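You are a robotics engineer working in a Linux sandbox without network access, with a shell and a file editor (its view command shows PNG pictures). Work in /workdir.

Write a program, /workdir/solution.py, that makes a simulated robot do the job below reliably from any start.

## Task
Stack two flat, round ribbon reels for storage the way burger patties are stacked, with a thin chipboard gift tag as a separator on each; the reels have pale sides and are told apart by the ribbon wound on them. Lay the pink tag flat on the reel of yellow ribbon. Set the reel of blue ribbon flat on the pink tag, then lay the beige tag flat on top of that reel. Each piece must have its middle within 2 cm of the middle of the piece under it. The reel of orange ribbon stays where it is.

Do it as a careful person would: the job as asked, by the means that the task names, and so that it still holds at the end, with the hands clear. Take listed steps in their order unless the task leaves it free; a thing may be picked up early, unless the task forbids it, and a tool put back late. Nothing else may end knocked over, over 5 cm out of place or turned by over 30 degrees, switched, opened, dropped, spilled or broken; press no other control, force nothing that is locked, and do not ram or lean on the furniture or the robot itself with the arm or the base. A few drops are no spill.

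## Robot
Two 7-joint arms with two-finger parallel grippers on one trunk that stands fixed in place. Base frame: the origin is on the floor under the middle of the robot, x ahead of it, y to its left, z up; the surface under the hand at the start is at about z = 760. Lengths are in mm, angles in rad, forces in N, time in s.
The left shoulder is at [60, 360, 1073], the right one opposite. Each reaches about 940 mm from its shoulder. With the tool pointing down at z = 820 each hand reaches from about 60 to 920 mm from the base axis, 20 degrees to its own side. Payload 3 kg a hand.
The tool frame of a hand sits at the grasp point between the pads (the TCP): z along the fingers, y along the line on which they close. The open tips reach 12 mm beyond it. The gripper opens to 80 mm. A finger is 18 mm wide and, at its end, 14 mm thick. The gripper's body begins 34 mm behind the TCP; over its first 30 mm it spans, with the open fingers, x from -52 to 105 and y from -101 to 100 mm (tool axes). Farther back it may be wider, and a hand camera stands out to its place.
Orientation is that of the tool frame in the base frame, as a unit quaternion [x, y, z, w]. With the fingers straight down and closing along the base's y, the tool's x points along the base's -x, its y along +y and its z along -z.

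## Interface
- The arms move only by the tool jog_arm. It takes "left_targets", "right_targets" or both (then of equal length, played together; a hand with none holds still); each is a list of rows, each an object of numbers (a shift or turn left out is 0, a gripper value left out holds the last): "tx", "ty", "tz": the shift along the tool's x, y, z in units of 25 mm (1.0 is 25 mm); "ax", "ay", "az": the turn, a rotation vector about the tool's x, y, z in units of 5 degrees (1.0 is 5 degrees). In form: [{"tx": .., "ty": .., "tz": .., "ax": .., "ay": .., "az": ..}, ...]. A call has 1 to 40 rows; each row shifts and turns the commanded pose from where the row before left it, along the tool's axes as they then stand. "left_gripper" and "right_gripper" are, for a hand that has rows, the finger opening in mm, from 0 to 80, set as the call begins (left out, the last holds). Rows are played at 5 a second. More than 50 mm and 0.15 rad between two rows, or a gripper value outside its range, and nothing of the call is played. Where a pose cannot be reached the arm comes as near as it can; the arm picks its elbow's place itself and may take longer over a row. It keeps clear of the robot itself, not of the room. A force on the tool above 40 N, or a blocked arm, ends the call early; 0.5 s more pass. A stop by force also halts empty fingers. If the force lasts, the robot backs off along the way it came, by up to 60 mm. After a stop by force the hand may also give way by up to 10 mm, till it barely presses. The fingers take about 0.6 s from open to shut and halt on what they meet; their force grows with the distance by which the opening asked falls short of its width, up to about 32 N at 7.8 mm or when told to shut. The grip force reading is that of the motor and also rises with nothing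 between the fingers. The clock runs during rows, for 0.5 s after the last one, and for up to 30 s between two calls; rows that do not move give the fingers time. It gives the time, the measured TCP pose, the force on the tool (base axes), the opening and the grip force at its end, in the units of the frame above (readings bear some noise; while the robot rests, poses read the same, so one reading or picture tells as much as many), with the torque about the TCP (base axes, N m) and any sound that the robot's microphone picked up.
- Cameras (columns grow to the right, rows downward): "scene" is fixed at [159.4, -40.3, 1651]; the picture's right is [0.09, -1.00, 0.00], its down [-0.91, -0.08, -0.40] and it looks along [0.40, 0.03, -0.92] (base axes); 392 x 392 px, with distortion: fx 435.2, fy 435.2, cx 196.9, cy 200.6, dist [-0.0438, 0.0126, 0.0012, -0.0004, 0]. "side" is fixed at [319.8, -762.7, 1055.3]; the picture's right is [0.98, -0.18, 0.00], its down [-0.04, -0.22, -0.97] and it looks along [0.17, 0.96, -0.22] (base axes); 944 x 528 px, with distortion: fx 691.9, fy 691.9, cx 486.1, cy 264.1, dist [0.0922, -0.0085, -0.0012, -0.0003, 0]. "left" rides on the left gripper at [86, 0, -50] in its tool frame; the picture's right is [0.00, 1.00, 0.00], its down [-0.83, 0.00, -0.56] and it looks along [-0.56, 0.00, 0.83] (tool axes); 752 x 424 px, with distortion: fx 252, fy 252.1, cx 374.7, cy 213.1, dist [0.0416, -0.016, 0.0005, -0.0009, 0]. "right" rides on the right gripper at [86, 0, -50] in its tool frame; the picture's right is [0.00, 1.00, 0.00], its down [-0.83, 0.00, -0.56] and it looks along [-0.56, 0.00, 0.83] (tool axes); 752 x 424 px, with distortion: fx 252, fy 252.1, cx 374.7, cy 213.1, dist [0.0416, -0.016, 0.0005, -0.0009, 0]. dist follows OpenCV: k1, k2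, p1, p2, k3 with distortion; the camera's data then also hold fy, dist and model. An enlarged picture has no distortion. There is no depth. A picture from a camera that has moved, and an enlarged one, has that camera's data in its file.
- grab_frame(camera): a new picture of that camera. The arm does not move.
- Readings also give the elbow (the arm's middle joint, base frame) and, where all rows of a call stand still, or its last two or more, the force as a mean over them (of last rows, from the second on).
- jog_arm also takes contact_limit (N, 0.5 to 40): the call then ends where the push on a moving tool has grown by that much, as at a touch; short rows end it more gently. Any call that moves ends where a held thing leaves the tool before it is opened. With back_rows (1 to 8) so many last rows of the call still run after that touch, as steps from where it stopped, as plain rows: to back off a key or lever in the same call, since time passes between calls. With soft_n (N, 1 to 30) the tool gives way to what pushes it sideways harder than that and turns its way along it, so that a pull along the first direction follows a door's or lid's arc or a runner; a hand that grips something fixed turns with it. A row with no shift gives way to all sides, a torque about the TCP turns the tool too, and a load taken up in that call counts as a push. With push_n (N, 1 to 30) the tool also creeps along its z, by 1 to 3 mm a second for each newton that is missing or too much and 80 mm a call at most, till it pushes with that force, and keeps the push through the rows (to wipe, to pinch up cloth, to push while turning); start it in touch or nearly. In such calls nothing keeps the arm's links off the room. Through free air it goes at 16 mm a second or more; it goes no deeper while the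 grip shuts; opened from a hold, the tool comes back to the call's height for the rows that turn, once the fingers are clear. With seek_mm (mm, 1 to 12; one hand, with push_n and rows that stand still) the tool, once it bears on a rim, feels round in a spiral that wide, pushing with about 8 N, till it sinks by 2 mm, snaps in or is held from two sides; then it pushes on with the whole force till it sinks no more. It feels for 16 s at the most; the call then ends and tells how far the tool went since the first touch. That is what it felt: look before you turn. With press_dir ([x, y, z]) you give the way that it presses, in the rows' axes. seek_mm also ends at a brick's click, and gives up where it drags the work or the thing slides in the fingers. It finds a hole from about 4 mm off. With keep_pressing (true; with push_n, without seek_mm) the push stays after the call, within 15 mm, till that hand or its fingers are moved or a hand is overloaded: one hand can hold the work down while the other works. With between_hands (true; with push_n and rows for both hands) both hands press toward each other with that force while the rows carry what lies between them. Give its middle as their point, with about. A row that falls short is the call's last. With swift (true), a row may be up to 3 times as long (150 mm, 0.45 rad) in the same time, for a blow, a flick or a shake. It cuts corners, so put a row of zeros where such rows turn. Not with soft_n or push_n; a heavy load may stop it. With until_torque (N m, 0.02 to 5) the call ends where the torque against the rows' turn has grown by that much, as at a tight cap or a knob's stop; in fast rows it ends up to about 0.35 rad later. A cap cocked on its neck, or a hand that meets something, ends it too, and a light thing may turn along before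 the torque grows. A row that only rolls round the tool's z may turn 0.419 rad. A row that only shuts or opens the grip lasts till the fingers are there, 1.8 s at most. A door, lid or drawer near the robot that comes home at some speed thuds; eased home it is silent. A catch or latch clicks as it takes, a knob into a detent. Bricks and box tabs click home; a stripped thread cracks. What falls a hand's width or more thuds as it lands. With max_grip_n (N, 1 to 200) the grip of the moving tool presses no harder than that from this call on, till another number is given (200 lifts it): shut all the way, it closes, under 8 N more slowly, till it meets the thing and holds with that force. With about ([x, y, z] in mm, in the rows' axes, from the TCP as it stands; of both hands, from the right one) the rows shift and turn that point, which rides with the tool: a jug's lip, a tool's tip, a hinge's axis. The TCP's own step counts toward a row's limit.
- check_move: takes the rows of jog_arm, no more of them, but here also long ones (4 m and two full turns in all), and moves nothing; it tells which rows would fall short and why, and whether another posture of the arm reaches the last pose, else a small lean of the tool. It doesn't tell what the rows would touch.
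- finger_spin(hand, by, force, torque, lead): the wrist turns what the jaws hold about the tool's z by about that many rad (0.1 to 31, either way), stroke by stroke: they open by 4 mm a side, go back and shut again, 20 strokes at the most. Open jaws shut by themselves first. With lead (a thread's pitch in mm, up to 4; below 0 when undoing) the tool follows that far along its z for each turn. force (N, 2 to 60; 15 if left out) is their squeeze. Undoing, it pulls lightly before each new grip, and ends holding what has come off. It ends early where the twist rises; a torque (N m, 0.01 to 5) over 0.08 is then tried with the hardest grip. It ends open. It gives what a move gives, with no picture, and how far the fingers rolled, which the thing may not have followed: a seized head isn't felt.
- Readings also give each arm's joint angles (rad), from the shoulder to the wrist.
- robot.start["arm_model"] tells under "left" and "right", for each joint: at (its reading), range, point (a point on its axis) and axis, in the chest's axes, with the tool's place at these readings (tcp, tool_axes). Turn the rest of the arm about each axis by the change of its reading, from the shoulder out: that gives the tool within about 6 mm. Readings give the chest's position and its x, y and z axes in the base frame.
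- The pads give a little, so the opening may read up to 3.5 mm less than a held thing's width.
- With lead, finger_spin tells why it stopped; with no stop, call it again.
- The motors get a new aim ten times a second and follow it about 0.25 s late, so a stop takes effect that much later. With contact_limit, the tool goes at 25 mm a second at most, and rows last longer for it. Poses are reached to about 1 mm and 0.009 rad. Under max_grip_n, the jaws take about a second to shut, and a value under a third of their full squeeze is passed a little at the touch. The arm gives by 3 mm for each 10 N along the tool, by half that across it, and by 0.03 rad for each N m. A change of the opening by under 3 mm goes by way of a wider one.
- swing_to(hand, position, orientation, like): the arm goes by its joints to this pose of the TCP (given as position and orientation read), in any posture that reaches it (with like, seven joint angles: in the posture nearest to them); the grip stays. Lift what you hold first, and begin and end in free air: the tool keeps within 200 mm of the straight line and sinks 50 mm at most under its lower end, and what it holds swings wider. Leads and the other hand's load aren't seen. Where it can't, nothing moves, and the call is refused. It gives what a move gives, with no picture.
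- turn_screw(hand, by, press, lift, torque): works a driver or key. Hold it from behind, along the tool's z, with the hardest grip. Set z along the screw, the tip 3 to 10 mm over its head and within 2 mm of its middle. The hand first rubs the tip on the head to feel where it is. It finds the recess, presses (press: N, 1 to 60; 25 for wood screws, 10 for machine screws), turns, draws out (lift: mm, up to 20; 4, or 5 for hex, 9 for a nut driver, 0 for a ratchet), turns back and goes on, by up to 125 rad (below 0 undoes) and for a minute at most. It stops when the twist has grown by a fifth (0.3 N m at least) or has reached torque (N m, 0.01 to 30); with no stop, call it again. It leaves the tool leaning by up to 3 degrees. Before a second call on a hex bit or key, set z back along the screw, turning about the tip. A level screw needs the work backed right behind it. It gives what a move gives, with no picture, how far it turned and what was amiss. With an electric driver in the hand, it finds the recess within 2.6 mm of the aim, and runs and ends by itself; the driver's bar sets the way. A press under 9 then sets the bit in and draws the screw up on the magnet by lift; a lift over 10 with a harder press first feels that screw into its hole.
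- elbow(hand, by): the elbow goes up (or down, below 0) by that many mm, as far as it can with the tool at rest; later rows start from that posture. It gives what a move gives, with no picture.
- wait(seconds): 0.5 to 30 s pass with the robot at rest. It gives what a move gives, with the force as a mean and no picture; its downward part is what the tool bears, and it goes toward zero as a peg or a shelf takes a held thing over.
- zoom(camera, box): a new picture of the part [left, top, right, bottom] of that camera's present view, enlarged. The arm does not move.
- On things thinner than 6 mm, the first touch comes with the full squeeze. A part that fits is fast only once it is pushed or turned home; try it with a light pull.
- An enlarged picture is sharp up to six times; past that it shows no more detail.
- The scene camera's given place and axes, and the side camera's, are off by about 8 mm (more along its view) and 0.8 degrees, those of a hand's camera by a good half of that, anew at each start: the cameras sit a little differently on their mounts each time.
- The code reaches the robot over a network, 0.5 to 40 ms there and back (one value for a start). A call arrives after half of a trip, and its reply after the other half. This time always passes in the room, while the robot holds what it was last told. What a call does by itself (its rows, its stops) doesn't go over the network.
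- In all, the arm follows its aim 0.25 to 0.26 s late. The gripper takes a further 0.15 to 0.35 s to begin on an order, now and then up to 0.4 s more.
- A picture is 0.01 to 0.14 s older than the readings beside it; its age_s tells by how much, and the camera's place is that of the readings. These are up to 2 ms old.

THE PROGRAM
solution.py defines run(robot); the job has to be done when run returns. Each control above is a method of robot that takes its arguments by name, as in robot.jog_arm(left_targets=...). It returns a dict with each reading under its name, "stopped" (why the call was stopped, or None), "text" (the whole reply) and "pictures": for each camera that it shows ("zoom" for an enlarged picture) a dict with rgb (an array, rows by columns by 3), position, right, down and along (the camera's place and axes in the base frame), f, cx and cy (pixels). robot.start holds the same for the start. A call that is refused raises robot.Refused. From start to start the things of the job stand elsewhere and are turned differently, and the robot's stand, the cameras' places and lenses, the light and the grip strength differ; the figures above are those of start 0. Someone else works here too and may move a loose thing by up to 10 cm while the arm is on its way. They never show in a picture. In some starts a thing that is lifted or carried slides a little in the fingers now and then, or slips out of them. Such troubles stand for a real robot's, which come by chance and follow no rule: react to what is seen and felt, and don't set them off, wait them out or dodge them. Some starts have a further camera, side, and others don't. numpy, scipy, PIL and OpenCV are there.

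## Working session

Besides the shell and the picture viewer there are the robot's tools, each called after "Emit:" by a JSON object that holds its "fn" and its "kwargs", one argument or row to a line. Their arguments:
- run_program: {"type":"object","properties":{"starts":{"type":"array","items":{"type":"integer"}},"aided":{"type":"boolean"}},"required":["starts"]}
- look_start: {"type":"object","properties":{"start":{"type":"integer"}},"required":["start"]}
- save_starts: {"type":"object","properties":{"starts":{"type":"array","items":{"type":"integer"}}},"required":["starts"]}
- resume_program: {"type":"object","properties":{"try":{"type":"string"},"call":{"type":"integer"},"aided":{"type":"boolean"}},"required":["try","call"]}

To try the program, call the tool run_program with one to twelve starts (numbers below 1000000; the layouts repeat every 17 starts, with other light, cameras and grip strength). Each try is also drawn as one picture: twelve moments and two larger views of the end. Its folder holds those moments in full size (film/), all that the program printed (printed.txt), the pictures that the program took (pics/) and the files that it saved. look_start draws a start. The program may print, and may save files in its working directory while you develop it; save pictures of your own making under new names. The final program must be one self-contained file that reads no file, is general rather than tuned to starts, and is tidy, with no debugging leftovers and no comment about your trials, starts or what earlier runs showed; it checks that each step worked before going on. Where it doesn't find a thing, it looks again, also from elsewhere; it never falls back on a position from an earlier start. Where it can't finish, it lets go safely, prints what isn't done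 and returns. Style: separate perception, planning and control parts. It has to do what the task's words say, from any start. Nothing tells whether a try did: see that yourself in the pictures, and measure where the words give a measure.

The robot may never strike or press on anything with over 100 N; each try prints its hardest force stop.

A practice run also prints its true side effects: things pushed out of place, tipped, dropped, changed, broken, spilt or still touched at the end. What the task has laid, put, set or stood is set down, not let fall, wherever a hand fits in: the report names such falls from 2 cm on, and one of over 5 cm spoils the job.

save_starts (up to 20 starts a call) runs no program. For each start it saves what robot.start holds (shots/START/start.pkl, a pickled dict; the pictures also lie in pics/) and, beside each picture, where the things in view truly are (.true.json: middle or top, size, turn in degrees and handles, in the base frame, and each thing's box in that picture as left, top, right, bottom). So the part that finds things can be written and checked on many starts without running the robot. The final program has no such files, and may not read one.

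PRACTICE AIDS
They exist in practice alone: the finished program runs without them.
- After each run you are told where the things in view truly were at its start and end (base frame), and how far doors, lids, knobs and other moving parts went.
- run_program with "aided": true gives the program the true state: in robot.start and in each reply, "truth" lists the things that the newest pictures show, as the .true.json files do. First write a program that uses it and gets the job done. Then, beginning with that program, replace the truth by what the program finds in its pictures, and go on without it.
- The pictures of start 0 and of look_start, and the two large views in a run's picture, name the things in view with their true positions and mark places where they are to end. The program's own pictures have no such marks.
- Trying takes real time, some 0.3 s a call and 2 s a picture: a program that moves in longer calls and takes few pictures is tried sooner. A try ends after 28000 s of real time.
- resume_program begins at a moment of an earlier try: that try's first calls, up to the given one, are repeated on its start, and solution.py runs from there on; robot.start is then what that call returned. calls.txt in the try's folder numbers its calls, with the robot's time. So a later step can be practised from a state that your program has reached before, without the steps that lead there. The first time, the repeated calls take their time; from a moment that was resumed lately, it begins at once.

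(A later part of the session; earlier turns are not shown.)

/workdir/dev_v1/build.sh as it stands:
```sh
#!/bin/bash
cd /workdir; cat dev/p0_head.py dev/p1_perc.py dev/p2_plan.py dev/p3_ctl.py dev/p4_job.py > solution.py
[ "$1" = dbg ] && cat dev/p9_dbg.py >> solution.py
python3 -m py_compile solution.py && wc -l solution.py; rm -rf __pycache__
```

View /tmp/ends.png

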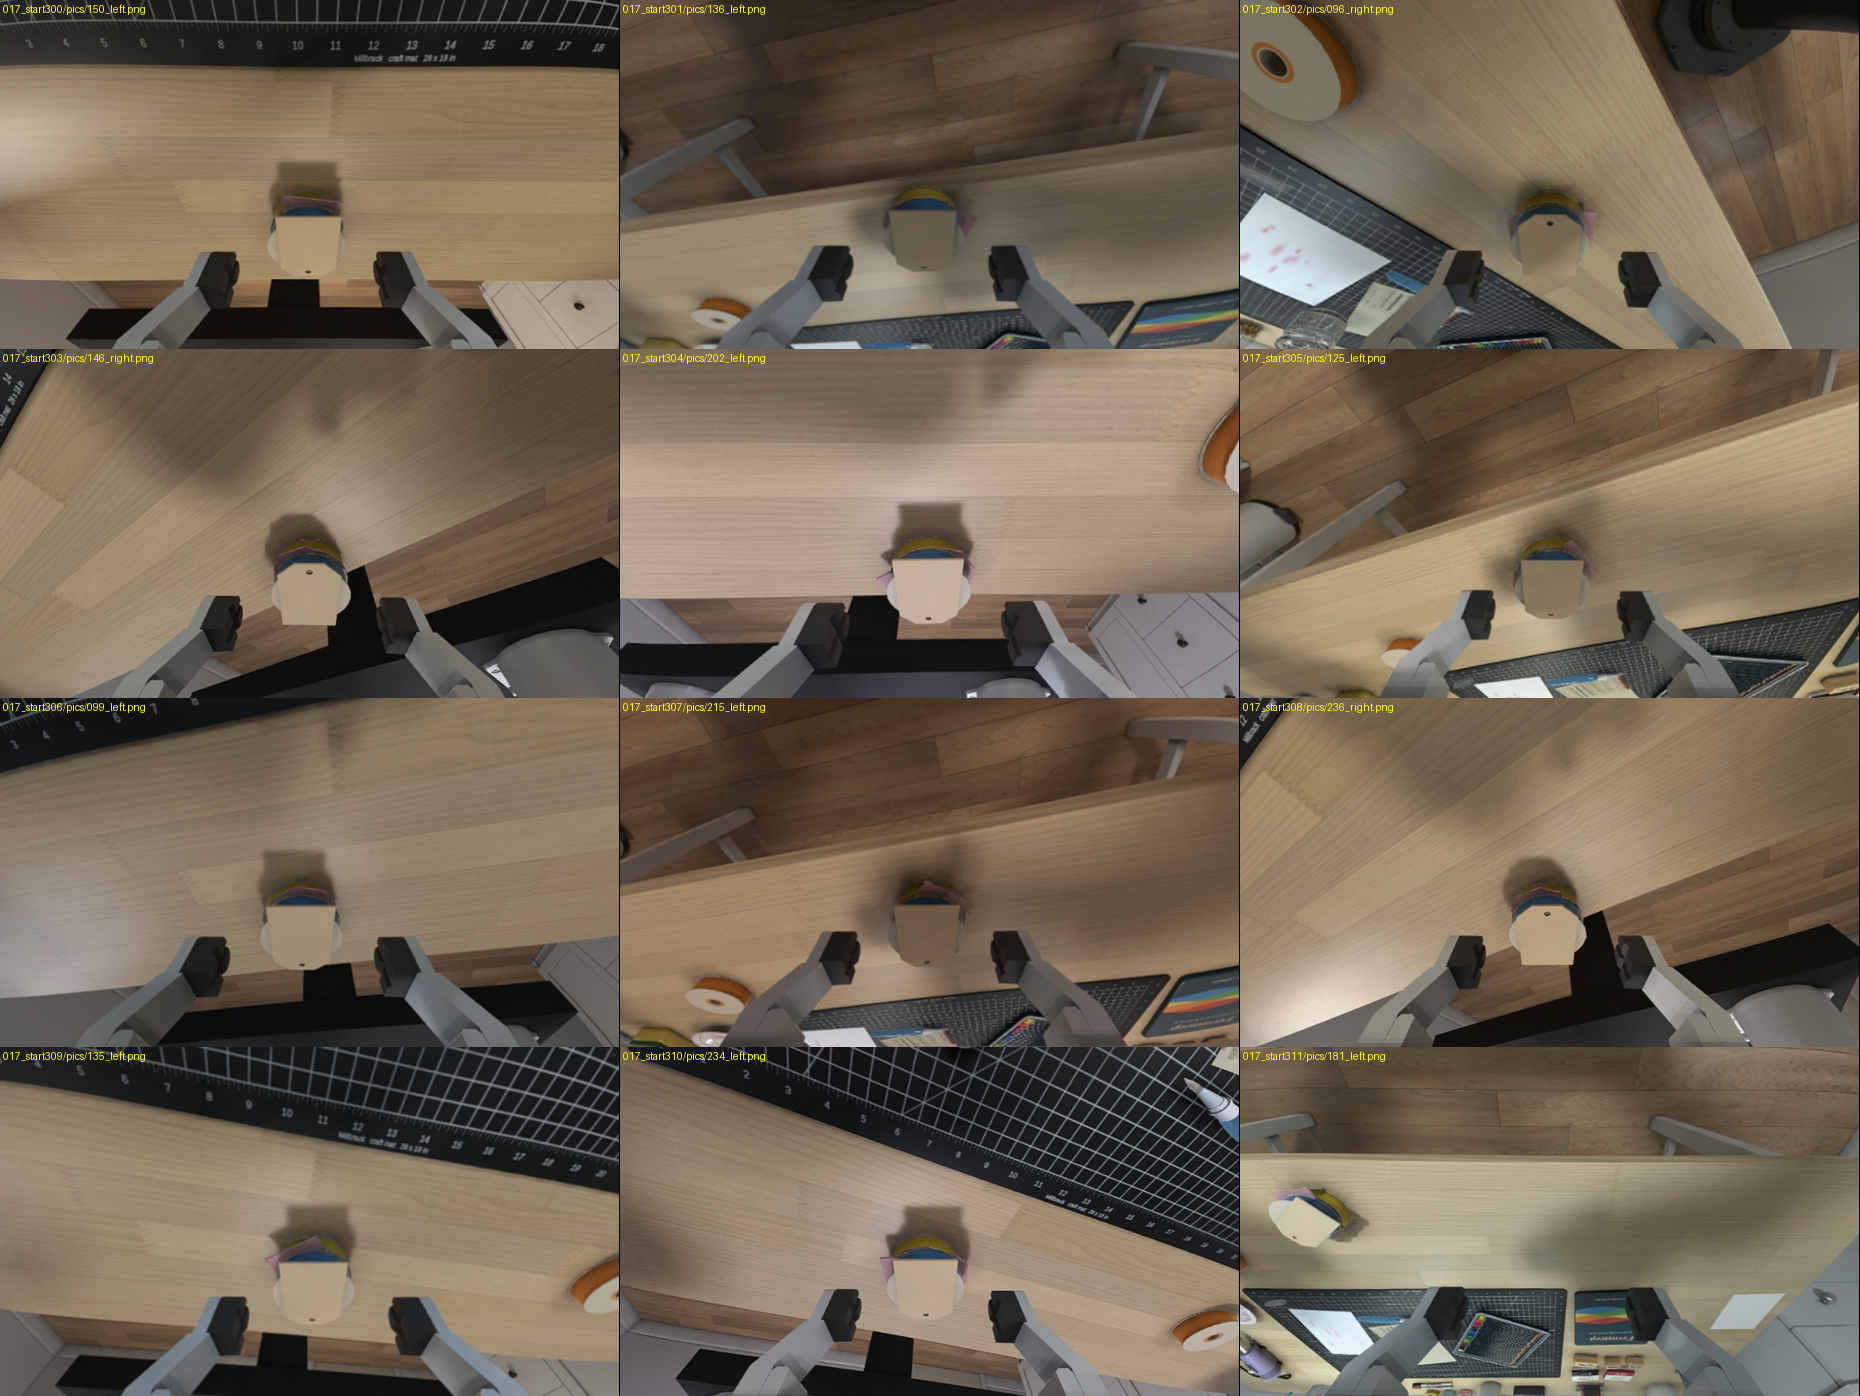

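```bash
cd /workdir && grep -n "GRIP_FORCE =" dev_v1/* dev_v2/* runs/00*/solution.py 2>/dev/null | awk -F: '{print $1": "$3 $4 $5}' | sort | uniq | head -30; ls runs | sed 's/_start.*//' | uniq -c; f=$(ls runs/016_start2*/trace.txt | head -1); for f in runs/016_start2*/trace.txt; do grep -B4 "slipped" $f | cut -c1-230; done | head -90
```

```text
dev_v1/p3_ctl.py: GRIP_FORCE = {"reel" 20.0, "tag" 15.0}
dev_v2/p3_ctl.py: GRIP_FORCE = {"reel" 20.0, "tag" 15.0}
runs/005_start1/solution.py: GRIP_FORCE = {"reel" 20.0, "tag" 15.0}
runs/005_start16/solution.py: GRIP_FORCE = {"reel" 20.0, "tag" 15.0}
runs/006_start13/solution.py: GRIP_FORCE = {"reel" 20.0, "tag" 15.0}
runs/006_start14/solution.py: GRIP_FORCE = {"reel" 20.0, "tag" 15.0}
runs/006_start2/solution.py: GRIP_FORCE = {"reel" 20.0, "tag" 15.0}
runs/006_start4/solution.py: GRIP_FORCE = {"reel" 20.0, "tag" 15.0}
runs/006_start6/solution.py: GRIP_FORCE = {"reel" 20.0, "tag" 15.0}
runs/006_start8/solution.py: GRIP_FORCE = {"reel" 20.0, "tag" 15.0}
runs/007_start13/solution.py: GRIP_FORCE = {"reel" 20.0, "tag" 15.0}
runs/007_start3/solution.py: GRIP_FORCE = {"reel" 20.0, "tag" 15.0}
runs/007_start6/solution.py: GRIP_FORCE = {"reel" 20.0, "tag" 15.0}
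runs/007_start8/solution.py: GRIP_FORCE = {"reel" 20.0, "tag" 15.0}
runs/008_start14/solution.py: GRIP_FORCE = {"reel" 20.0, "tag" 15.0}
runs/008_start3/solution.py: GRIP_FORCE = {"reel" 20.0, "tag" 15.0}
runs/009_start33/solution.py: GRIP_FORCE = {"reel" 20.0, "tag" 15.0}
runs/009_start7/solution.py: GRIP_FORCE = {"reel" 20.0, "tag" 15.0}
      1 002
      1 004
      2 005
      6 006
      4 007
      2 008
      2 009
     12 010
      1 012
      1 013
      4 014
     12 015
     12 016
     12 017
      t153.0 l n1 [520.7 110.2 759.7] y-90 w55.2 f11.6 m  
      t153.7 l n1 [520.2 110.  759.7] y-90 w55.2 f11.5   TRUE [(520, 111, 761, -90, 0)]
      t155.2 l n8 [519.9 110.4 782.6] y-90 w46.2 f0.1  stopped in row 5 (left hand): the held thing left the tool; the commanded pose is now the measured one 
      t156.2 l n1 [520.3 109.7 781.8] y-90 w66.5 f0.0 m  
Setback: the beige tag slipped out of the fingers.
      t53.4 l n1 [602.4 130.5 760.1] y-90 w55.0 f14.6   
      t54.9 l n5 [602.8 130.7 786.6] y-90 w55.0 f14.7   TRUE [(603, 131, 787, -90, 0)]
      t57.5 l n20 [601.2 115.  786.3] y-51 w44.5 f0.0  stopped in row 11 (left hand): the held thing left the tool; the commanded pose is now the measured one TRUE [(602, 117, 761, -56, 0)]
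      t58.6 l n1 [601.4 115.5 786.3] y-50 w65.7 f0.1 m  
Setback: the pink tag slipped out of the fingers.
--
      t96.3 l n1 [601.8 116.7 759.8] y-56 w55.0 f14.9   
      t97.9 l n5 [602.2 116.7 787.2] y-56 w55.0 f14.4   TRUE [(602, 117, 788, -56, 0)]
      t99.7 l n12 [602.4 107.7 787.2] y-34 w44.4 f0.0  stopped in row 7 (left hand): the held thing left the tool; the commanded pose is now the measured one TRUE [(603, 109, 761, -40, 0)]
      t100.8 l n1 [601.9 108.7 787.3] y-34 w65.5 f0.1 m  
Setback: the pink tag slipped out of the fingers.
      t108.7 r n1 [ 681.3 -258.5  764.1] y17 w75.4 f20.3 m  TRUE [(681, -259, 770, -159, 0)]
      t109.5 r n1 [ 681.2 -258.4  764.1] y17 w75.4 f20.4   
      t111.8 r n7 [ 680.5 -258.   805.4] y17 w34.9 f0.1  stopped in row 7 (right hand): the held thing left the tool; the commanded pose is now the measured one TRUE [(679, -258, 769, -158, 0)]
      t113.3 r n1 [ 680.6 -258.   805.5] y17 w79.9 f0.1 m  
Setback: the blue reel slipped out of the fingers.
      t164.2 l n1 [705.3 314.9 760. ] y-90 w55.3 f12.0   
      t166.4 l n8 [705.3 314.7 809. ] y-90 w55.3 f11.6   TRUE [(705, 313, 810, -90, 0)]
      t168.3 l n18 [692.8 243.4 808.6] y-70 w36.7 f0.1  stopped in row 7 (left hand): the held thing left the tool; the commanded pose is now the measured one TRUE [(695, 255, 761, -74, 0)]
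      t169.4 l n1 [693.7 244.  809.4] y-70 w66.1 f0.0 m  
Setback: the beige tag slipped out of the fingers.
--
      t226.2 l n1 [694.8 256.4 759.9] y-74 w55.4 f12.9   
      t228.4 l n8 [694.9 256.5 809. ] y-74 w55.4 f14.1   TRUE [(695, 256, 810, -74, 0)]
      t231.7 l n14 [662.6  26.5 806.9] y-15 w22.0 f0.0  stopped in row 14 (left hand): the held thing left the tool; the commanded pose is now the measured one TRUE [(675, 102, 761, -34, 0)]
      t232.8 l n1 [662.3  27.  807.4] y-15 w65.8 f0.0 m  
Setback: the beige tag slipped out of the fingers.
   held {<pink [607.2  41.5 789. ] y181 t0.3 q0.97>}
>> set_down (left,[639.1 -43.1],779.80,0.00)
      t73.8 l n5 [638.  -42.5 786.7] y-180 w40.4 f0.1  stopped in row 5 (left hand): the held thing left the tool; the commanded pose is now the measured one TRUE [(636, -31, 781, -180, 0), (665, -370, 769, -90, 0)]
      t74.9 l n1 [638.1 -41.7 786.8] y-180 w66.0 f0.1 m  
Setback: the pink tag slipped out of the fingers.
--
      t221.2 r n1 [ 530.1 -311.1  762.9] y19 w71.7 f16.8   
      t223.2 r n7 [ 530.7 -310.5  802.7] y19 w71.7 f17.6   TRUE [(531, -310, 809, 36, 0)]
      t225.8 r n12 [ 622.1 -149.5  803.4] y-26 w32.4 f0.1  stopped in row 11 (right hand): the held thing left the tool; the commanded pose is now the measured one TRUE [(579, -225, 769, 19, 0)]
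      t227.4 r n1 [ 622.2 -150.6  802.7] y-27 w79.5 f0.0 m  
Setback: the blue reel slipped out of the fingers.
--
      t279.6 r n1 [ 578.4 -225.8  762.9] y22 w75.3 f18.1 m  TRUE [(579, -226, 770, 18, 0)]
      t280.3 r n1 [ 578.5 -225.8  763. ] y22 w75.3 f18.2   
      t282.6 r n7 [ 578.9 -225.7  803.8] y22 w56.2 f0.0  stopped in row 7 (right hand): the held thing left the tool; the commanded pose is now the measured one TRUE [(579, -226, 769, 18, 0)]
      t283.7 r n1 [ 578.9 -225.8  803.8] y22 w79.8 f0.0 m  
Setback: the blue reel slipped out of the fingers.
--
      t329.3 r n1 [ 578.5 -225.9  762.8] y22 w75.3 f16.9 m  
      t330.0 r n1 [ 578.5 -225.9  762.8] y22 w75.3 f17.2   
      t332.8 r n7 [ 579.  -226.7  802.5] y22 w55.3 f0.0  stopped in row 7 (right hand): the held thing left the tool; the commanded pose is now the measured one TRUE [(580, -227, 769, 14, 0)]
      t334.1 r n1 [ 579.  -226.7  802.5] y22 w79.9 f0.1 m  
Setback: the blue reel slipped out of the fingers.
```

```bash
cd /workdir && cat dev/build.sh; ls dev; cat dev/p9* dev/*dbg* 2>/dev/null | head -120
```

```text
#!/bin/bash
cd /workdir; cat dev/p0_head.py dev/p1_perc.py dev/p2_plan.py dev/p3_ctl.py dev/p4_job.py > solution.py
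for x in "$@"; do cat dev/p9_$x.py >> solution.py; done
python3 -m py_compile solution.py && wc -l solution.py; rm -rf __pycache__
brief.sh
build.sh
ctl0.py
ed.py
io0.py
mont.py
p0_head.py
p1_perc.py
p2_plan.py
p3_ctl.py
p4_job.py
p9_dbg.py
p9_force.py
poses.py
prof.py
rows.json
solution_v3.py
summ.py
t1.py
t10.py
t1b.py
t2.py
t3.py
t4.py
t5.py
t6.py
t7.py
t8.py
t9.py
tagfeat.pkl
tagset.pkl

# ---- DEV ONLY
np.set_printoptions(precision=1, suppress=True, linewidth=220)
def _fmt(x):
    if isinstance(x, Piece): return f"<{x.colour} {x.top} y{np.degrees(x.yaw):.0f} t{np.degrees(x.tilt):.1f} q{x.quality:.2f}>"
    if isinstance(x, Hand): return x.side
    if isinstance(x, View): return 'view'
    if isinstance(x, (tuple, list)): return '(' + ','.join(map(_fmt, x)) + ')'
    if isinstance(x, dict): return '{' + ','.join(map(_fmt, x.values())) + '}'
    if isinstance(x, float): return f'{x:.2f}'
    return str(x)
_T = {}
import builtins as _b
_log = []
def print(*a):
    line = ' '.join(map(str, a)); _log.append(line)
    if line.startswith(('Setback', 'Not ', 'Done')): _b.print(line)
    with open('trace.txt', 'a') as fh: fh.write(line + '\n')
def _trace(cls, name, pre=False):
    f = getattr(cls, name)
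    def g(self, *a, **k):
        if pre: print('>>', name, _fmt(a))
        r = f(self, *a, **k)
        if not pre and True: print('  ', name, _fmt([x for x in a if not isinstance(x, (View,)) and not (isinstance(x,tuple) and len(x)==4)]), '->', _fmt(r))
        if name == 'calibrate': print('     camera_error', a[0].camera_error)
        if name == 'survey': print('     ', _fmt(self.table.pieces))
        return r
    setattr(cls, name, g)
for _n in ('inspect', 'calibrate', 'survey', 'peek'): _trace(Job, _n)
for _n in ('carry_onto', 'carry_to_table', 'slide_clear', 'set_down', 'check_layer', 'push_flat', 'put_back', 'look_closer'): _trace(Job, _n, True)
_jog = Hand.jog
def _j(self, rows, opening=None, **o):
    r = _jog(self, rows, opening, **o)
    th = {tuple(t['centre']) + (t['yaw'], t['tilt']) for t in self.reading.get('truth', []) if 'reel' in t['name'] or 'tag' in t['name']}
    new = [tuple(int(v) for v in t) for t in th - _T.get('last', set())]
    _T['last'] = th
    print(f"      t{self.reading['t']} {self.side[0]} n{len(rows)} {self.tips} y{np.degrees(self.yaw):.0f} w{self.width} f{self.reading[self.side+'_finger_force']}", ''.join(k[0] for k in o), ('touch' if 'as much as was asked' in r else r) if r else '', 'TRUE %s' % new if new else '')
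    with open('joints.txt', 'a') as fh: fh.write(f"{self.reading['t']} {self.side[0]} {self.tips} {np.degrees(self.yaw):.0f} {self.joints} {self.reading[self.side+'_elbow']}\n")
    return r
Hand.jog = _j
_fp = find_pieces
def find_pieces(view, kind, area, bottom, lean_slack=0.003):
    r = _fp(view, kind, area, bottom, lean_slack)
    if lean_slack == 0.1: print('   held', _fmt(r))
    if lean_slack == 0.003 and area[1] - area[0] < 221: print('   target', bottom, _fmt(r))
    return r
_ist = is_still_there
def is_still_there(view, piece):
    r = _ist(view, piece); print('   still_there', r, _fmt(fit_outline(view, piece))); return r
_fl = find_leaning
def find_leaning(*a):
    r = _fl(*a); print('   leaning', _fmt(r)); return r
_fla = find_layers
def find_layers(*a):
    r = _fla(*a); print('   layers', _fmt(r)); return r

# ---- DEV ONLY: let pieces go off-centre to practise the recoveries (offsets in the base frame)
FORCED = {'pink': [(20, 42)], 'blue': [(-5, -47)], 'beige': [(0, 46), (-22, 20)]}
_sd = Job.set_down
def _forced(self, hand, xy, level, grip_height):
    c = hand.holding
    if level > self.table.z + 5 and FORCED.get(c):
        off = FORCED[c].pop(0)
        hand.move(xy + off, step=35.0)
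        print('Setback FORCED', c, off)
        hand.holding = None
        hand.set_opening(OPENING[KIND[c]])
        raise Strayed(c, hand.tips[:2], "was let go")
    return _sd(self, hand, xy, level, grip_height)
Job.set_down = _forced

# ---- DEV ONLY
np.set_printoptions(precision=1, suppress=True, linewidth=220)
def _fmt(x):
    if isinstance(x, Piece): return f"<{x.colour} {x.top} y{np.degrees(x.yaw):.0f} t{np.degrees(x.tilt):.1f} q{x.quality:.2f}>"
    if isinstance(x, Hand): return x.side
    if isinstance(x, View): return 'view'
    if isinstance(x, (tuple, list)): return '(' + ','.join(map(_fmt, x)) + ')'
    if isinstance(x, dict): return '{' + ','.join(map(_fmt, x.values())) + '}'
    if isinstance(x, float): return f'{x:.2f}'
    return str(x)
_T = {}
import builtins as _b
_log = []
def print(*a):
    line = ' '.join(map(str, a)); _log.append(line)
    if line.startswith(('Setback', 'Not ', 'Done')): _b.print(line)
    with open('trace.txt', 'a') as fh: fh.write(line + '\n')
def _trace(cls, name, pre=False):
    f = getattr(cls, name)
    def g(self, *a, **k):
        if pre: print('>>', name, _fmt(a))
        r = f(self, *a, **k)
        if not pre and True: print('  ', name, _fmt([x for x in a if not isinstance(x, (View,)) and not (isinstance(x,tuple) and len(x)==4)]), '->', _fmt(r))
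        if name == 'calibrate': print('     camera_error', a[0].camera_error)
        if name == 'survey': print('     ', _fmt(self.table.pieces))
        return r
    setattr(cls, name, g)
for _n in ('inspect', 'calibrate', 'survey', 'peek'): _trace(Job, _n)
for _n in ('carry_onto', 'carry_to_table', 'slide_clear', 'set_down', 'check_layer', 'push_flat', 'put_back', 'look_closer'): _trace(Job, _n, True)
_jog = Hand.jog
def _j(self, rows, opening=None, **o):
    r = _jog(self, rows, opening, **o)
    th = {tuple(t['centre']) + (t['yaw'], t['tilt']) for t in self.reading.get('truth', []) if 'reel' in t['name'] or 'tag' in t['name']}
    new = [tuple(int(v) for v in t) for t in th - _T.get('last', set())]
    _T['last'] = th
    print(f"      t{self.reading['t']} {self.side[0]} n{len(rows)} {self.tips} y{np.degrees(self.yaw):.0f} w{self.width} f{self.reading[self.side+'_finger_force']}", ''.join(k[0] for k in o), ('touch' if 'as much as was asked' in r else r) if r else '', 'TRUE %s' % new if new else '')
    with open('joints.txt', 'a') as fh: fh.write(f"{self.reading['t']} {self.side[0]} {self.tips} {np.degrees(self.yaw):.0f} {self.joints} {self.reading[self.side+'_elbow']}\n")
    return r
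Hand.jog = _j
_fp = find_pieces
def find_pieces(view, kind, area, bottom, lean_slack=0.003):
    r = _fp(view, kind, area, bottom, lean_slack)
    if lean_slack == 0.1: print('   held', _fmt(r))
    if lean_slack == 0.003 and area[1] - area[0] < 221: print('   target', bottom, _fmt(r))
    return r
_ist = is_still_there
def is_still_there(view, piece):
    r = _ist(view, piece); print('   still_there', r, _fmt(fit_outline(view, piece))); return r
_fl = find_leaning
```

```bash
cd /workdir && printf '\nGRIP_FORCE = {"reel": 200.0, "tag": 200.0}\n' > dev/p9_hard.py && dev/build.sh dbg hard
```

```text
1334 solution.py
```

Emit:
{"fn": "run_program", "kwargs": {
  "starts": [307,308,310],
  "aided": true
}}

```text
start 307: the program ran to its end; ended at 352 s after 136 calls; force stops 0; side effects: none; picture: runs/018_start307/film.png
truly, at the start (base frame, mm): chipboard gift tag middle [603.0, 131.0, 761.0], turned -90.0 degrees; ribbon reel middle [562.0, 21.0, 769.0], turned -84.0 degrees; ribbon reel middle [559.0, -171.0, 769.0], turned 162.0 degrees; chipboard gift tag middle [668.0, 498.0, 761.0], turned -90.0 degrees; ribbon reel middle [665.0, -320.0, 769.0], turned -90.0 degrees; water brush middle [862.0, -77.0, 769.0], turned -89.0 degrees; brush cap middle [800.0, -307.0, 768.0], turned 10.0 degrees
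truly, at the end (base frame, mm): chipboard gift tag middle [563.0, 21.0, 780.0], turned 0.0 degrees; ribbon reel middle [562.0, 21.0, 769.0], turned -84.0 degrees; ribbon reel middle [563.0, 20.0, 791.0], turned 122.0 degrees; chipboard gift tag middle [565.0, 20.0, 803.0], turned -7.0 degrees; ribbon reel middle [665.0, -320.0, 769.0], turned -90.0 degrees; sponge middle [810.0, -570.0, 776.0]
Setback: the beige tag slipped out of the fingers.
Setback: the beige tag slipped out of the fingers.
Done: yellow reel, pink tag, blue reel and beige tag are stacked.

start 308: the program ran to its end; ended at 234 s after 106 calls; force stops 0; side effects: none; picture: runs/018_start308/film.png
truly, at the start (base frame, mm): chipboard gift tag middle [561.0, 323.0, 761.0], turned -90.0 degrees; ribbon reel middle [518.0, -122.0, 769.0], turned -21.0 degrees; ribbon reel middle [690.0, -188.0, 769.0], turned -108.0 degrees; chipboard gift tag middle [637.0, 227.0, 761.0], turned -90.0 degrees; ribbon reel middle [665.0, -370.0, 769.0], turned -90.0 degrees
truly, at the end (base frame, mm): chipboard gift tag middle [521.0, -123.0, 780.0], turned -3.0 degrees; ribbon reel middle [518.0, -122.0, 769.0], turned -20.0 degrees; ribbon reel middle [522.0, -125.0, 791.0], turned -97.0 degrees; chipboard gift tag middle [525.0, -126.0, 803.0], turned -20.0 degrees; ribbon reel middle [665.0, -370.0, 769.0], turned -90.0 degrees; sponge middle [810.0, -620.0, 776.0]
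Setback: the pink tag slipped out of the fingers.
Done: yellow reel, pink tag, blue reel and beige tag are stacked.

start 310: the program ran to its end; ended at 251 s after 113 calls; force stops 0; side effects: none; picture: runs/018_start310/film.png
truly, at the start (base frame, mm): chipboard gift tag middle [581.0, 38.0, 761.0], turned -90.0 degrees; ribbon reel middle [699.0, 101.0, 769.0], turned 70.0 degrees; ribbon reel middle [619.0, -170.0, 769.0], turned 4.0 degrees; chipboard gift tag middle [619.0, 184.0, 761.0], turned -90.0 degrees; ribbon reel middle [715.0, -320.0, 769.0], turned -90.0 degrees; brush cap middle [850.0, -307.0, 768.0], turned 10.0 degrees; water brush middle [912.0, -77.0, 769.0], turned -89.0 degrees
truly, at the end (base frame, mm): chipboard gift tag middle [699.0, 98.0, 780.0], turned -90.0 degrees; ribbon reel middle [699.0, 101.0, 769.0], turned 70.0 degrees; ribbon reel middle [701.0, 98.0, 791.0], turned -4.0 degrees; chipboard gift tag middle [700.0, 98.0, 803.0], turned -160.0 degrees; ribbon reel middle [715.0, -320.0, 769.0], turned -90.0 degrees
Setback: the blue reel slipped out of the fingers.
Done: yellow reel, pink tag, blue reel and beige tag are stacked.
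```

Emit:
{"fn": "run_program", "kwargs": {
  "starts": [300,301,302,303,304,305,306,309,311],
  "aided": true
}}

```text
start 300: the program ran to its end; ended at 194 s after 83 calls; force stops 0; side effects: none; picture: runs/019_start300/film.png
truly, at the start (base frame, mm): chipboard gift tag middle [513.0, 245.0, 761.0], turned -90.0 degrees; ribbon reel middle [559.0, -43.0, 769.0], turned -152.0 degrees; ribbon reel middle [608.0, -232.0, 769.0], turned 143.0 degrees; chipboard gift tag middle [517.0, 337.0, 761.0], turned -90.0 degrees; pencil tin lid middle [825.0, 365.0, 763.0], turned -86.0 degrees; water brush middle [812.0, -178.0, 769.0], turned -89.0 degrees; ribbon reel middle [615.0, -420.0, 769.0], turned -90.0 degrees; brush cap middle [750.0, -407.0, 768.0], turned 10.0 degrees; blank white card middle [790.0, 665.0, 760.0]
truly, at the end (base frame, mm): chipboard gift tag middle [557.0, -43.0, 780.0], turned 180.0 degrees; ribbon reel middle [559.0, -43.0, 769.0], turned -152.0 degrees; ribbon reel middle [558.0, -43.0, 791.0], turned 122.0 degrees; chipboard gift tag middle [557.0, -42.0, 803.0], turned 180.0 degrees; ribbon reel middle [615.0, -420.0, 769.0], turned -90.0 degrees; brush cap middle [750.0, -407.0, 768.0], turned 10.0 degrees; mixing saucer middle [775.0, -540.0, 768.0], turned -90.0 degrees; sponge middle [760.0, -670.0, 776.0]
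Done: yellow reel, pink tag, blue reel and beige tag are stacked.

start 301: the program ran to its end; ended at 194 s after 87 calls; force stops 0; side effects: none; picture: runs/019_start301/film.png
truly, at the start (base frame, mm): chipboard gift tag middle [698.0, -96.0, 761.0], turned -90.0 degrees; ribbon reel middle [511.0, -7.0, 769.0], turned -3.0 degrees; ribbon reel middle [706.0, -232.0, 769.0], turned -159.0 degrees; chipboard gift tag middle [585.0, 177.0, 761.0], turned -90.0 degrees; ribbon reel middle [665.0, -370.0, 769.0], turned -90.0 degrees; brush cap middle [800.0, -357.0, 768.0], turned 10.0 degrees; water brush middle [862.0, -128.0, 769.0], turned -89.0 degrees; mixing saucer middle [825.0, -490.0, 768.0], turned -90.0 degrees; lemon pencil middle [888.0, 164.0, 769.0], turned -119.0 degrees; scrap paper middle [941.0, -292.0, 763.0]; yellow pencil middle [895.0, 159.0, 769.0], turned -119.0 degrees; orange pencil middle [902.0, 155.0, 769.0], turned -119.0 degrees; scarlet pencil middle [909.0, 151.0, 769.0], turned -119.0 degrees
truly, at the end (base frame, mm): chipboard gift tag middle [510.0, -5.0, 780.0], turned -120.0 degrees; ribbon reel middle [511.0, -7.0, 769.0], turned -3.0 degrees; ribbon reel middle [509.0, -6.0, 791.0], turned -166.0 degrees; chipboard gift tag middle [509.0, -6.0, 803.0], turned -10.0 degrees; ribbon reel middle [665.0, -370.0, 769.0], turned -90.0 degrees
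Done: yellow reel, pink tag, blue reel and beige tag are stacked.

start 302: the program ran to its end; ended at 173 s after 79 calls; force stops 0; side effects: none; picture: runs/019_start302/film.png
truly, at the start (base frame, mm): chipboard gift tag middle [658.0, -2.0, 761.0], turned -90.0 degrees; ribbon reel middle [630.0, -190.0, 769.0], turned -76.0 degrees; ribbon reel middle [572.0, -322.0, 769.0], turned -77.0 degrees; chipboard gift tag middle [616.0, 166.0, 761.0], turned -90.0 degrees; ribbon reel middle [665.0, -420.0, 769.0], turned -90.0 degrees; brush cap middle [800.0, -407.0, 768.0], turned 10.0 degrees; water brush middle [862.0, -178.0, 769.0], turned -89.0 degrees; mixing saucer middle [825.0, -540.0, 768.0], turned -90.0 degrees; lemon pencil middle [888.0, 114.0, 769.0], turned -119.0 degrees; scrap paper middle [941.0, -342.0, 763.0]; yellow pencil middle [895.0, 109.0, 769.0], turned -119.0 degrees; orange pencil middle [902.0, 105.0, 769.0], turned -119.0 degrees
truly, at the end (base frame, mm): chipboard gift tag middle [629.0, -190.0, 780.0], turned -40.0 degrees; ribbon reel middle [630.0, -190.0, 769.0], turned -76.0 degrees; ribbon reel middle [630.0, -191.0, 791.0], turned -127.0 degrees; chipboard gift tag middle [629.0, -190.0, 803.0], turned -130.0 degrees; ribbon reel middle [665.0, -420.0, 769.0], turned -90.0 degrees
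Done: yellow reel, pink tag, blue reel and beige tag are stacked.

start 303: the program ran to its end; ended at 343 s after 145 calls; force stops 0; side effects: none; picture: runs/019_start303/film.png
truly, at the start (base frame, mm): chipboard gift tag middle [575.0, 133.0, 761.0], turned -90.0 degrees; ribbon reel middle [465.0, -156.0, 769.0], turned -162.0 degrees; ribbon reel middle [491.0, -271.0, 769.0], turned 87.0 degrees; chipboard gift tag middle [548.0, 439.0, 761.0], turned -90.0 degrees; ribbon reel middle [615.0, -370.0, 769.0], turned -90.0 degrees; water brush middle [812.0, -128.0, 769.0], turned -89.0 degrees; pencil tin lid middle [825.0, 415.0, 763.0], turned -86.0 degrees; brush cap middle [750.0, -357.0, 768.0], turned 10.0 degrees; lemon pencil middle [838.0, 164.0, 769.0], turned -119.0 degrees; yellow pencil middle [845.0, 159.0, 769.0], turned -119.0 degrees; orange pencil middle [852.0, 155.0, 769.0], turned -119.0 degrees; scarlet pencil middle [859.0, 151.0, 769.0], turned -119.0 degrees; scrap paper middle [891.0, -292.0, 763.0]; cherry pencil middle [867.0, 147.0, 769.0], turned -119.0 degrees; magenta pencil middle [874.0, 143.0, 769.0], turned -119.0 degrees; crimson pencil middle [881.0, 140.0, 769.0], turned -119.0 degrees
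truly, at the end (base frame, mm): chipboard gift tag middle [463.0, -156.0, 780.0], turned -10.0 degrees; ribbon reel middle [465.0, -156.0, 769.0], turned -162.0 degrees; ribbon reel middle [464.0, -156.0, 791.0], turned 67.0 degrees; chipboard gift tag middle [464.0, -155.0, 803.0], turned -34.0 degrees; ribbon reel middle [615.0, -370.0, 769.0], turned -90.0 degrees; sponge middle [760.0, -620.0, 776.0]; mixing saucer middle [775.0, -490.0, 768.0], turned -90.0 degrees; brush cap middle [750.0, -357.0, 768.0], turned 10.0 degrees
Setback: the beige tag slipped out of the fingers.
Setback: the beige tag slipped out of the fingers.
Done: yellow reel, pink tag, blue reel and beige tag are stacked.

start 304: the program ran to its end; ended at 399 s after 170 calls; force stops 0; side effects: none; picture: runs/019_start304/film.png
truly, at the start (base frame, mm): chipboard gift tag middle [548.0, 126.0, 761.0], turned -90.0 degrees; ribbon reel middle [485.0, -179.0, 769.0], turned 14.0 degrees; ribbon reel middle [590.0, -307.0, 769.0], turned -135.0 degrees; chipboard gift tag middle [459.0, 308.0, 761.0], turned -90.0 degrees; ribbon reel middle [615.0, -420.0, 769.0], turned -90.0 degrees; lemon pencil middle [838.0, 114.0, 769.0], turned -119.0 degrees; pencil tin lid middle [825.0, 365.0, 763.0], turned -86.0 degrees; yellow pencil middle [845.0, 109.0, 769.0], turned -119.0 degrees; orange pencil middle [852.0, 105.0, 769.0], turned -119.0 degrees; scarlet pencil middle [859.0, 101.0, 769.0], turned -119.0 degrees; cherry pencil middle [867.0, 97.0, 769.0], turned -119.0 degrees; brush cap middle [750.0, -407.0, 768.0], turned 10.0 degrees; magenta pencil middle [874.0, 93.0, 769.0], turned -119.0 degrees; water brush middle [812.0, -178.0, 769.0], turned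 -89.0 degrees; crimson pencil middle [881.0, 90.0, 769.0], turned -119.0 degrees; violet pencil middle [888.0, 84.0, 769.0], turned -119.0 degrees
truly, at the end (base frame, mm): chipboard gift tag middle [485.0, -177.0, 780.0], turned -50.0 degrees; ribbon reel middle [485.0, -179.0, 769.0], turned 14.0 degrees; ribbon reel middle [486.0, -175.0, 791.0], turned -140.0 degrees; chipboard gift tag middle [488.0, -175.0, 802.0], turned -147.0 degrees; ribbon reel middle [615.0, -420.0, 769.0], turned -90.0 degrees; brush cap middle [750.0, -407.0, 768.0], turned 10.0 degrees; mixing saucer middle [775.0, -540.0, 768.0], turned -90.0 degrees; sponge middle [760.0, -670.0, 776.0]
Setback: the beige tag slipped out of the fingers.
Setback: the beige tag slipped out of the fingers.
Done: yellow reel, pink tag, blue reel and beige tag are stacked.

start 305: the program ran to its end; ended at 231 s after 102 calls; force stops 0; side effects: none; picture: runs/019_start305/film.png
truly, at the start (base frame, mm): chipboard gift tag middle [610.0, 3.0, 761.0], turned -90.0 degrees; ribbon reel middle [506.0, -87.0, 769.0], turned 20.0 degrees; ribbon reel middle [543.0, -240.0, 769.0], turned -57.0 degrees; chipboard gift tag middle [677.0, 199.0, 761.0], turned -90.0 degrees; ribbon reel middle [615.0, -370.0, 769.0], turned -90.0 degrees; brush cap middle [750.0, -357.0, 768.0], turned 10.0 degrees; water brush middle [812.0, -128.0, 769.0], turned -89.0 degrees; lemon pencil middle [838.0, 164.0, 769.0], turned -119.0 degrees; yellow pencil middle [845.0, 159.0, 769.0], turned -119.0 degrees; orange pencil middle [852.0, 155.0, 769.0], turned -119.0 degrees
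truly, at the end (base frame, mm): chipboard gift tag middle [507.0, -89.0, 780.0], turned -40.0 degrees; ribbon reel middle [506.0, -87.0, 769.0], turned 20.0 degrees; ribbon reel middle [508.0, -88.0, 791.0], turned -76.0 degrees; chipboard gift tag middle [508.0, -88.0, 803.0], turned -20.0 degrees; ribbon reel middle [615.0, -370.0, 769.0], turned -90.0 degrees; sponge middle [760.0, -620.0, 776.0]; mixing saucer middle [775.0, -490.0, 768.0], turned -90.0 degrees; brush cap middle [750.0, -357.0, 768.0], turned 10.0 degrees
Done: yellow reel, pink tag, blue reel and beige tag are stacked.

start 306: the program ran to its end; ended at 184 s after 81 calls; force stops 0; side effects: none; picture: runs/019_start306/film.png
truly, at the start (base frame, mm): chipboard gift tag middle [642.0, 239.0, 761.0], turned -90.0 degrees; ribbon reel middle [542.0, -15.0, 769.0], turned 50.0 degrees; ribbon reel middle [497.0, -217.0, 769.0], turned 46.0 degrees; chipboard gift tag middle [521.0, 111.0, 761.0], turned -90.0 degrees; water brush middle [812.0, -178.0, 769.0], turned -89.0 degrees; ribbon reel middle [615.0, -420.0, 769.0], turned -90.0 degrees; pencil tin lid middle [825.0, 365.0, 763.0], turned -86.0 degrees; brush cap middle [750.0, -407.0, 768.0], turned 10.0 degrees
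truly, at the end (base frame, mm): chipboard gift tag middle [543.0, -16.0, 780.0], turned -21.0 degrees; ribbon reel middle [542.0, -15.0, 769.0], turned 50.0 degrees; ribbon reel middle [543.0, -16.0, 791.0], turned -4.0 degrees; chipboard gift tag middle [543.0, -17.0, 803.0], turned 180.0 degrees; ribbon reel middle [615.0, -420.0, 769.0], turned -90.0 degrees; brush cap middle [750.0, -407.0, 768.0], turned 10.0 degrees; mixing saucer middle [775.0, -540.0, 768.0], turned -90.0 degrees; sponge middle [760.0, -670.0, 776.0]
Done: yellow reel, pink tag, blue reel and beige tag are stacked.

start 309: the program ran to its end; ended at 306 s after 119 calls; force stops 0; side effects: none; picture: runs/019_start309/film.png
truly, at the start (base frame, mm): chipboard gift tag middle [510.0, 203.0, 761.0], turned -90.0 degrees; ribbon reel middle [632.0, 19.0, 769.0], turned -23.0 degrees; ribbon reel middle [647.0, -128.0, 769.0], turned -154.0 degrees; chipboard gift tag middle [538.0, 346.0, 761.0], turned -90.0 degrees; ribbon reel middle [665.0, -320.0, 769.0], turned -90.0 degrees; brush cap middle [800.0, -307.0, 768.0], turned 10.0 degrees; water brush middle [862.0, -77.0, 769.0], turned -89.0 degrees; scrap paper middle [941.0, -242.0, 763.0]; mixing saucer middle [825.0, -440.0, 768.0], turned -90.0 degrees
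truly, at the end (base frame, mm): chipboard gift tag middle [633.0, 20.0, 780.0], turned -150.0 degrees; ribbon reel middle [632.0, 19.0, 769.0], turned -23.0 degrees; ribbon reel middle [635.0, 20.0, 791.0], turned 163.0 degrees; chipboard gift tag middle [629.0, 29.0, 803.0], turned -173.0 degrees; ribbon reel middle [665.0, -320.0, 769.0], turned -90.0 degrees; sponge middle [810.0, -570.0, 776.0]
Setback: the beige tag slipped out of the fingers.
Setback: the beige tag slipped out of the fingers.
Done: yellow reel, pink tag, blue reel and beige tag are stacked.

start 311: the program ran to its end; ended at 545 s after 174 calls; force stops 0; side effects: none; picture: runs/019_start311/film.png
truly, at the start (base frame, mm): chipboard gift tag middle [539.0, 157.0, 761.0], turned -90.0 degrees; ribbon reel middle [559.0, -109.0, 769.0], turned -6.0 degrees; ribbon reel middle [680.0, -257.0, 769.0], turned -159.0 degrees; chipboard gift tag middle [670.0, 57.0, 761.0], turned -90.0 degrees; ribbon reel middle [665.0, -370.0, 769.0], turned -90.0 degrees; brush cap middle [800.0, -357.0, 768.0], turned 10.0 degrees
truly, at the end (base frame, mm): chipboard gift tag middle [559.0, -110.0, 780.0], turned -5.0 degrees; ribbon reel middle [559.0, -109.0, 769.0], turned -6.0 degrees; ribbon reel middle [560.0, -109.0, 791.0], turned -159.0 degrees; chipboard gift tag middle [561.0, -108.0, 803.0], turned -50.0 degrees; ribbon reel middle [665.0, -370.0, 769.0], turned -90.0 degrees; sponge middle [810.0, -620.0, 776.0]
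Setback: the beige tag slipped out of the fingers.
Setback: the beige tag slipped out of the fingers.
Setback: the beige tag was leaning and has been pushed aside.
Done: yellow reel, pink tag, blue reel and beige tag are stacked.
```

```bash
cd /workdir && for f in runs/018_start*/trace.txt; do echo == $f; grep -B5 "slipped" $f | cut -c1-230; done | head -60; grep -h " f[23][0-9]\.[0-9] m" runs/018_start*/trace.txt | cut -c1-200
```

```text
== runs/018_start307/trace.txt
      t157.0 l n1 [667.8 497.7 759.7] y-90 w54.6 f38.2 m  
      t157.7 l n1 [667.8 497.7 759.7] y-90 w54.6 f39.0   
      t159.9 l n8 [667.8 498.  809.1] y-90 w54.6 f38.8   TRUE [(668, 498, 810, -90, 0)]
      t163.6 l n18 [616.3 113.9 807.9] y-14 w0.0 f27.7  stopped in row 17 (left hand): the held thing left the tool; the commanded pose is now the measured one TRUE [(632, 230, 761, -36, 0)]
      t164.9 l n1 [616.5 114.8 808.1] y-14 w66.5 f0.0 m  
Setback: the beige tag slipped out of the fingers.
--
      t256.8 l n1 [630.7 229.8 759.8] y-36 w54.8 f38.8 m  TRUE [(632, 229, 761, -36, 0)]
      t257.5 l n1 [630.7 229.8 759.8] y-36 w54.8 f39.2   
      t259.6 l n8 [631.3 229.7 808.9] y-36 w54.8 f38.6   TRUE [(632, 229, 810, -36, 0)]
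      t262.1 l n8 [607.3  99.3 808.8] y-6 w0.0 f30.1  stopped in row 8 (left hand): the held thing left the tool; the commanded pose is now the measured one TRUE [(616, 146, 761, -16, 0)]
      t263.5 l n1 [607.3  99.4 808.8] y-6 w65.9 f0.2 m  
Setback: the beige tag slipped out of the fingers.
== runs/018_start308/trace.txt
      t49.8 l n1 [559.5 321.5 760.4] y-90 w54.6 f39.2 m  TRUE [(560, 323, 761, -90, 0)]
      t50.5 l n1 [559.5 321.5 760.4] y-90 w54.6 f39.5   
      t52.1 l n5 [560.5 321.2 787.1] y-90 w54.6 f38.9   TRUE [(560, 323, 788, -90, 0)]
      t55.0 l n20 [557.7 114.8 788.5] y-39 w6.3 f0.1  stopped in row 12 (left hand): the held thing left the tool; the commanded pose is now the measured one TRUE [(559, 137, 761, -44, 0)]
      t56.5 l n1 [558.6 118.1 788.4] y-39 w66.7 f0.0 m  
Setback: the pink tag slipped out of the fingers.
== runs/018_start310/trace.txt
      t103.0 r n1 [ 619.6 -170.   762.1] y27 w69.7 f21.8   
      t104.4 r n4 [ 619.5 -170.3  785.5] y27 w69.7 f22.3   TRUE [(619, -170, 793, 4, 0)]
>> set_down (right,[609.6   0. ],759.90,2.20)
      t106.9 r n9 [609.5   0.1 786. ] y27 w0.0 f17.3  stopped in row 9 (right hand): the held thing left the tool; the commanded pose is now the measured one TRUE [(614, -77, 769, 4, 0)]
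      t108.2 r n1 [609.7   0.2 786.5] y27 w80.0 f0.1 m  
Setback: the blue reel slipped out of the fingers.
      t50.9 l n1 [601.7 130.2 759.7] y-90 w55.0 f39.2 m  TRUE [(602, 131, 761, -90, 0)]
      t109.0 r n1 [ 558.4 -171.3  763.1] y30 w74.9 f38.8 m  TRUE [(559, -171, 770, 161, 0)]
      t157.0 l n1 [667.8 497.7 759.7] y-90 w54.6 f38.2 m  
      t256.8 l n1 [630.7 229.8 759.8] y-36 w54.8 f38.8 m  TRUE [(632, 229, 761, -36, 0)]
      t321.3 l n1 [615.7 144.1 759.9] y-16 w54.8 f39.4 m  TRUE [(616, 144, 761, -16, 0)]
      t49.8 l n1 [559.5 321.5 760.4] y-90 w54.6 f39.2 m  TRUE [(560, 323, 761, -90, 0)]
      t99.0 l n1 [561.1 134.8 759.7] y-43 w54.8 f39.0 m  TRUE [(559, 137, 761, -43, 0)]
      t158.6 r n1 [ 690.  -189.2  763.7] y20 w74.5 f39.2 m  TRUE [(690, -189, 770, -108, 0)]
      t201.1 l n1 [636.8 226.2 760. ] y-90 w55.1 f39.0 m  TRUE [(637, 228, 761, -90, 0)]
      t50.3 l n1 [580.7  36.2 759.9] y-91 w55.0 f22.4 m  
      t102.3 r n1 [ 619.6 -170.   762.1] y27 w69.7 f21.4 m  TRUE [(619, -170, 770, 4, 0)]
      t184.2 l n1 [615.2 -77.7 763.7] y-30 w74.2 f21.8 m  TRUE [(614, -77, 770, 4, 0)]
      t222.2 l n1 [619.1 183.7 760. ] y-91 w55.0 f22.1 m  
```

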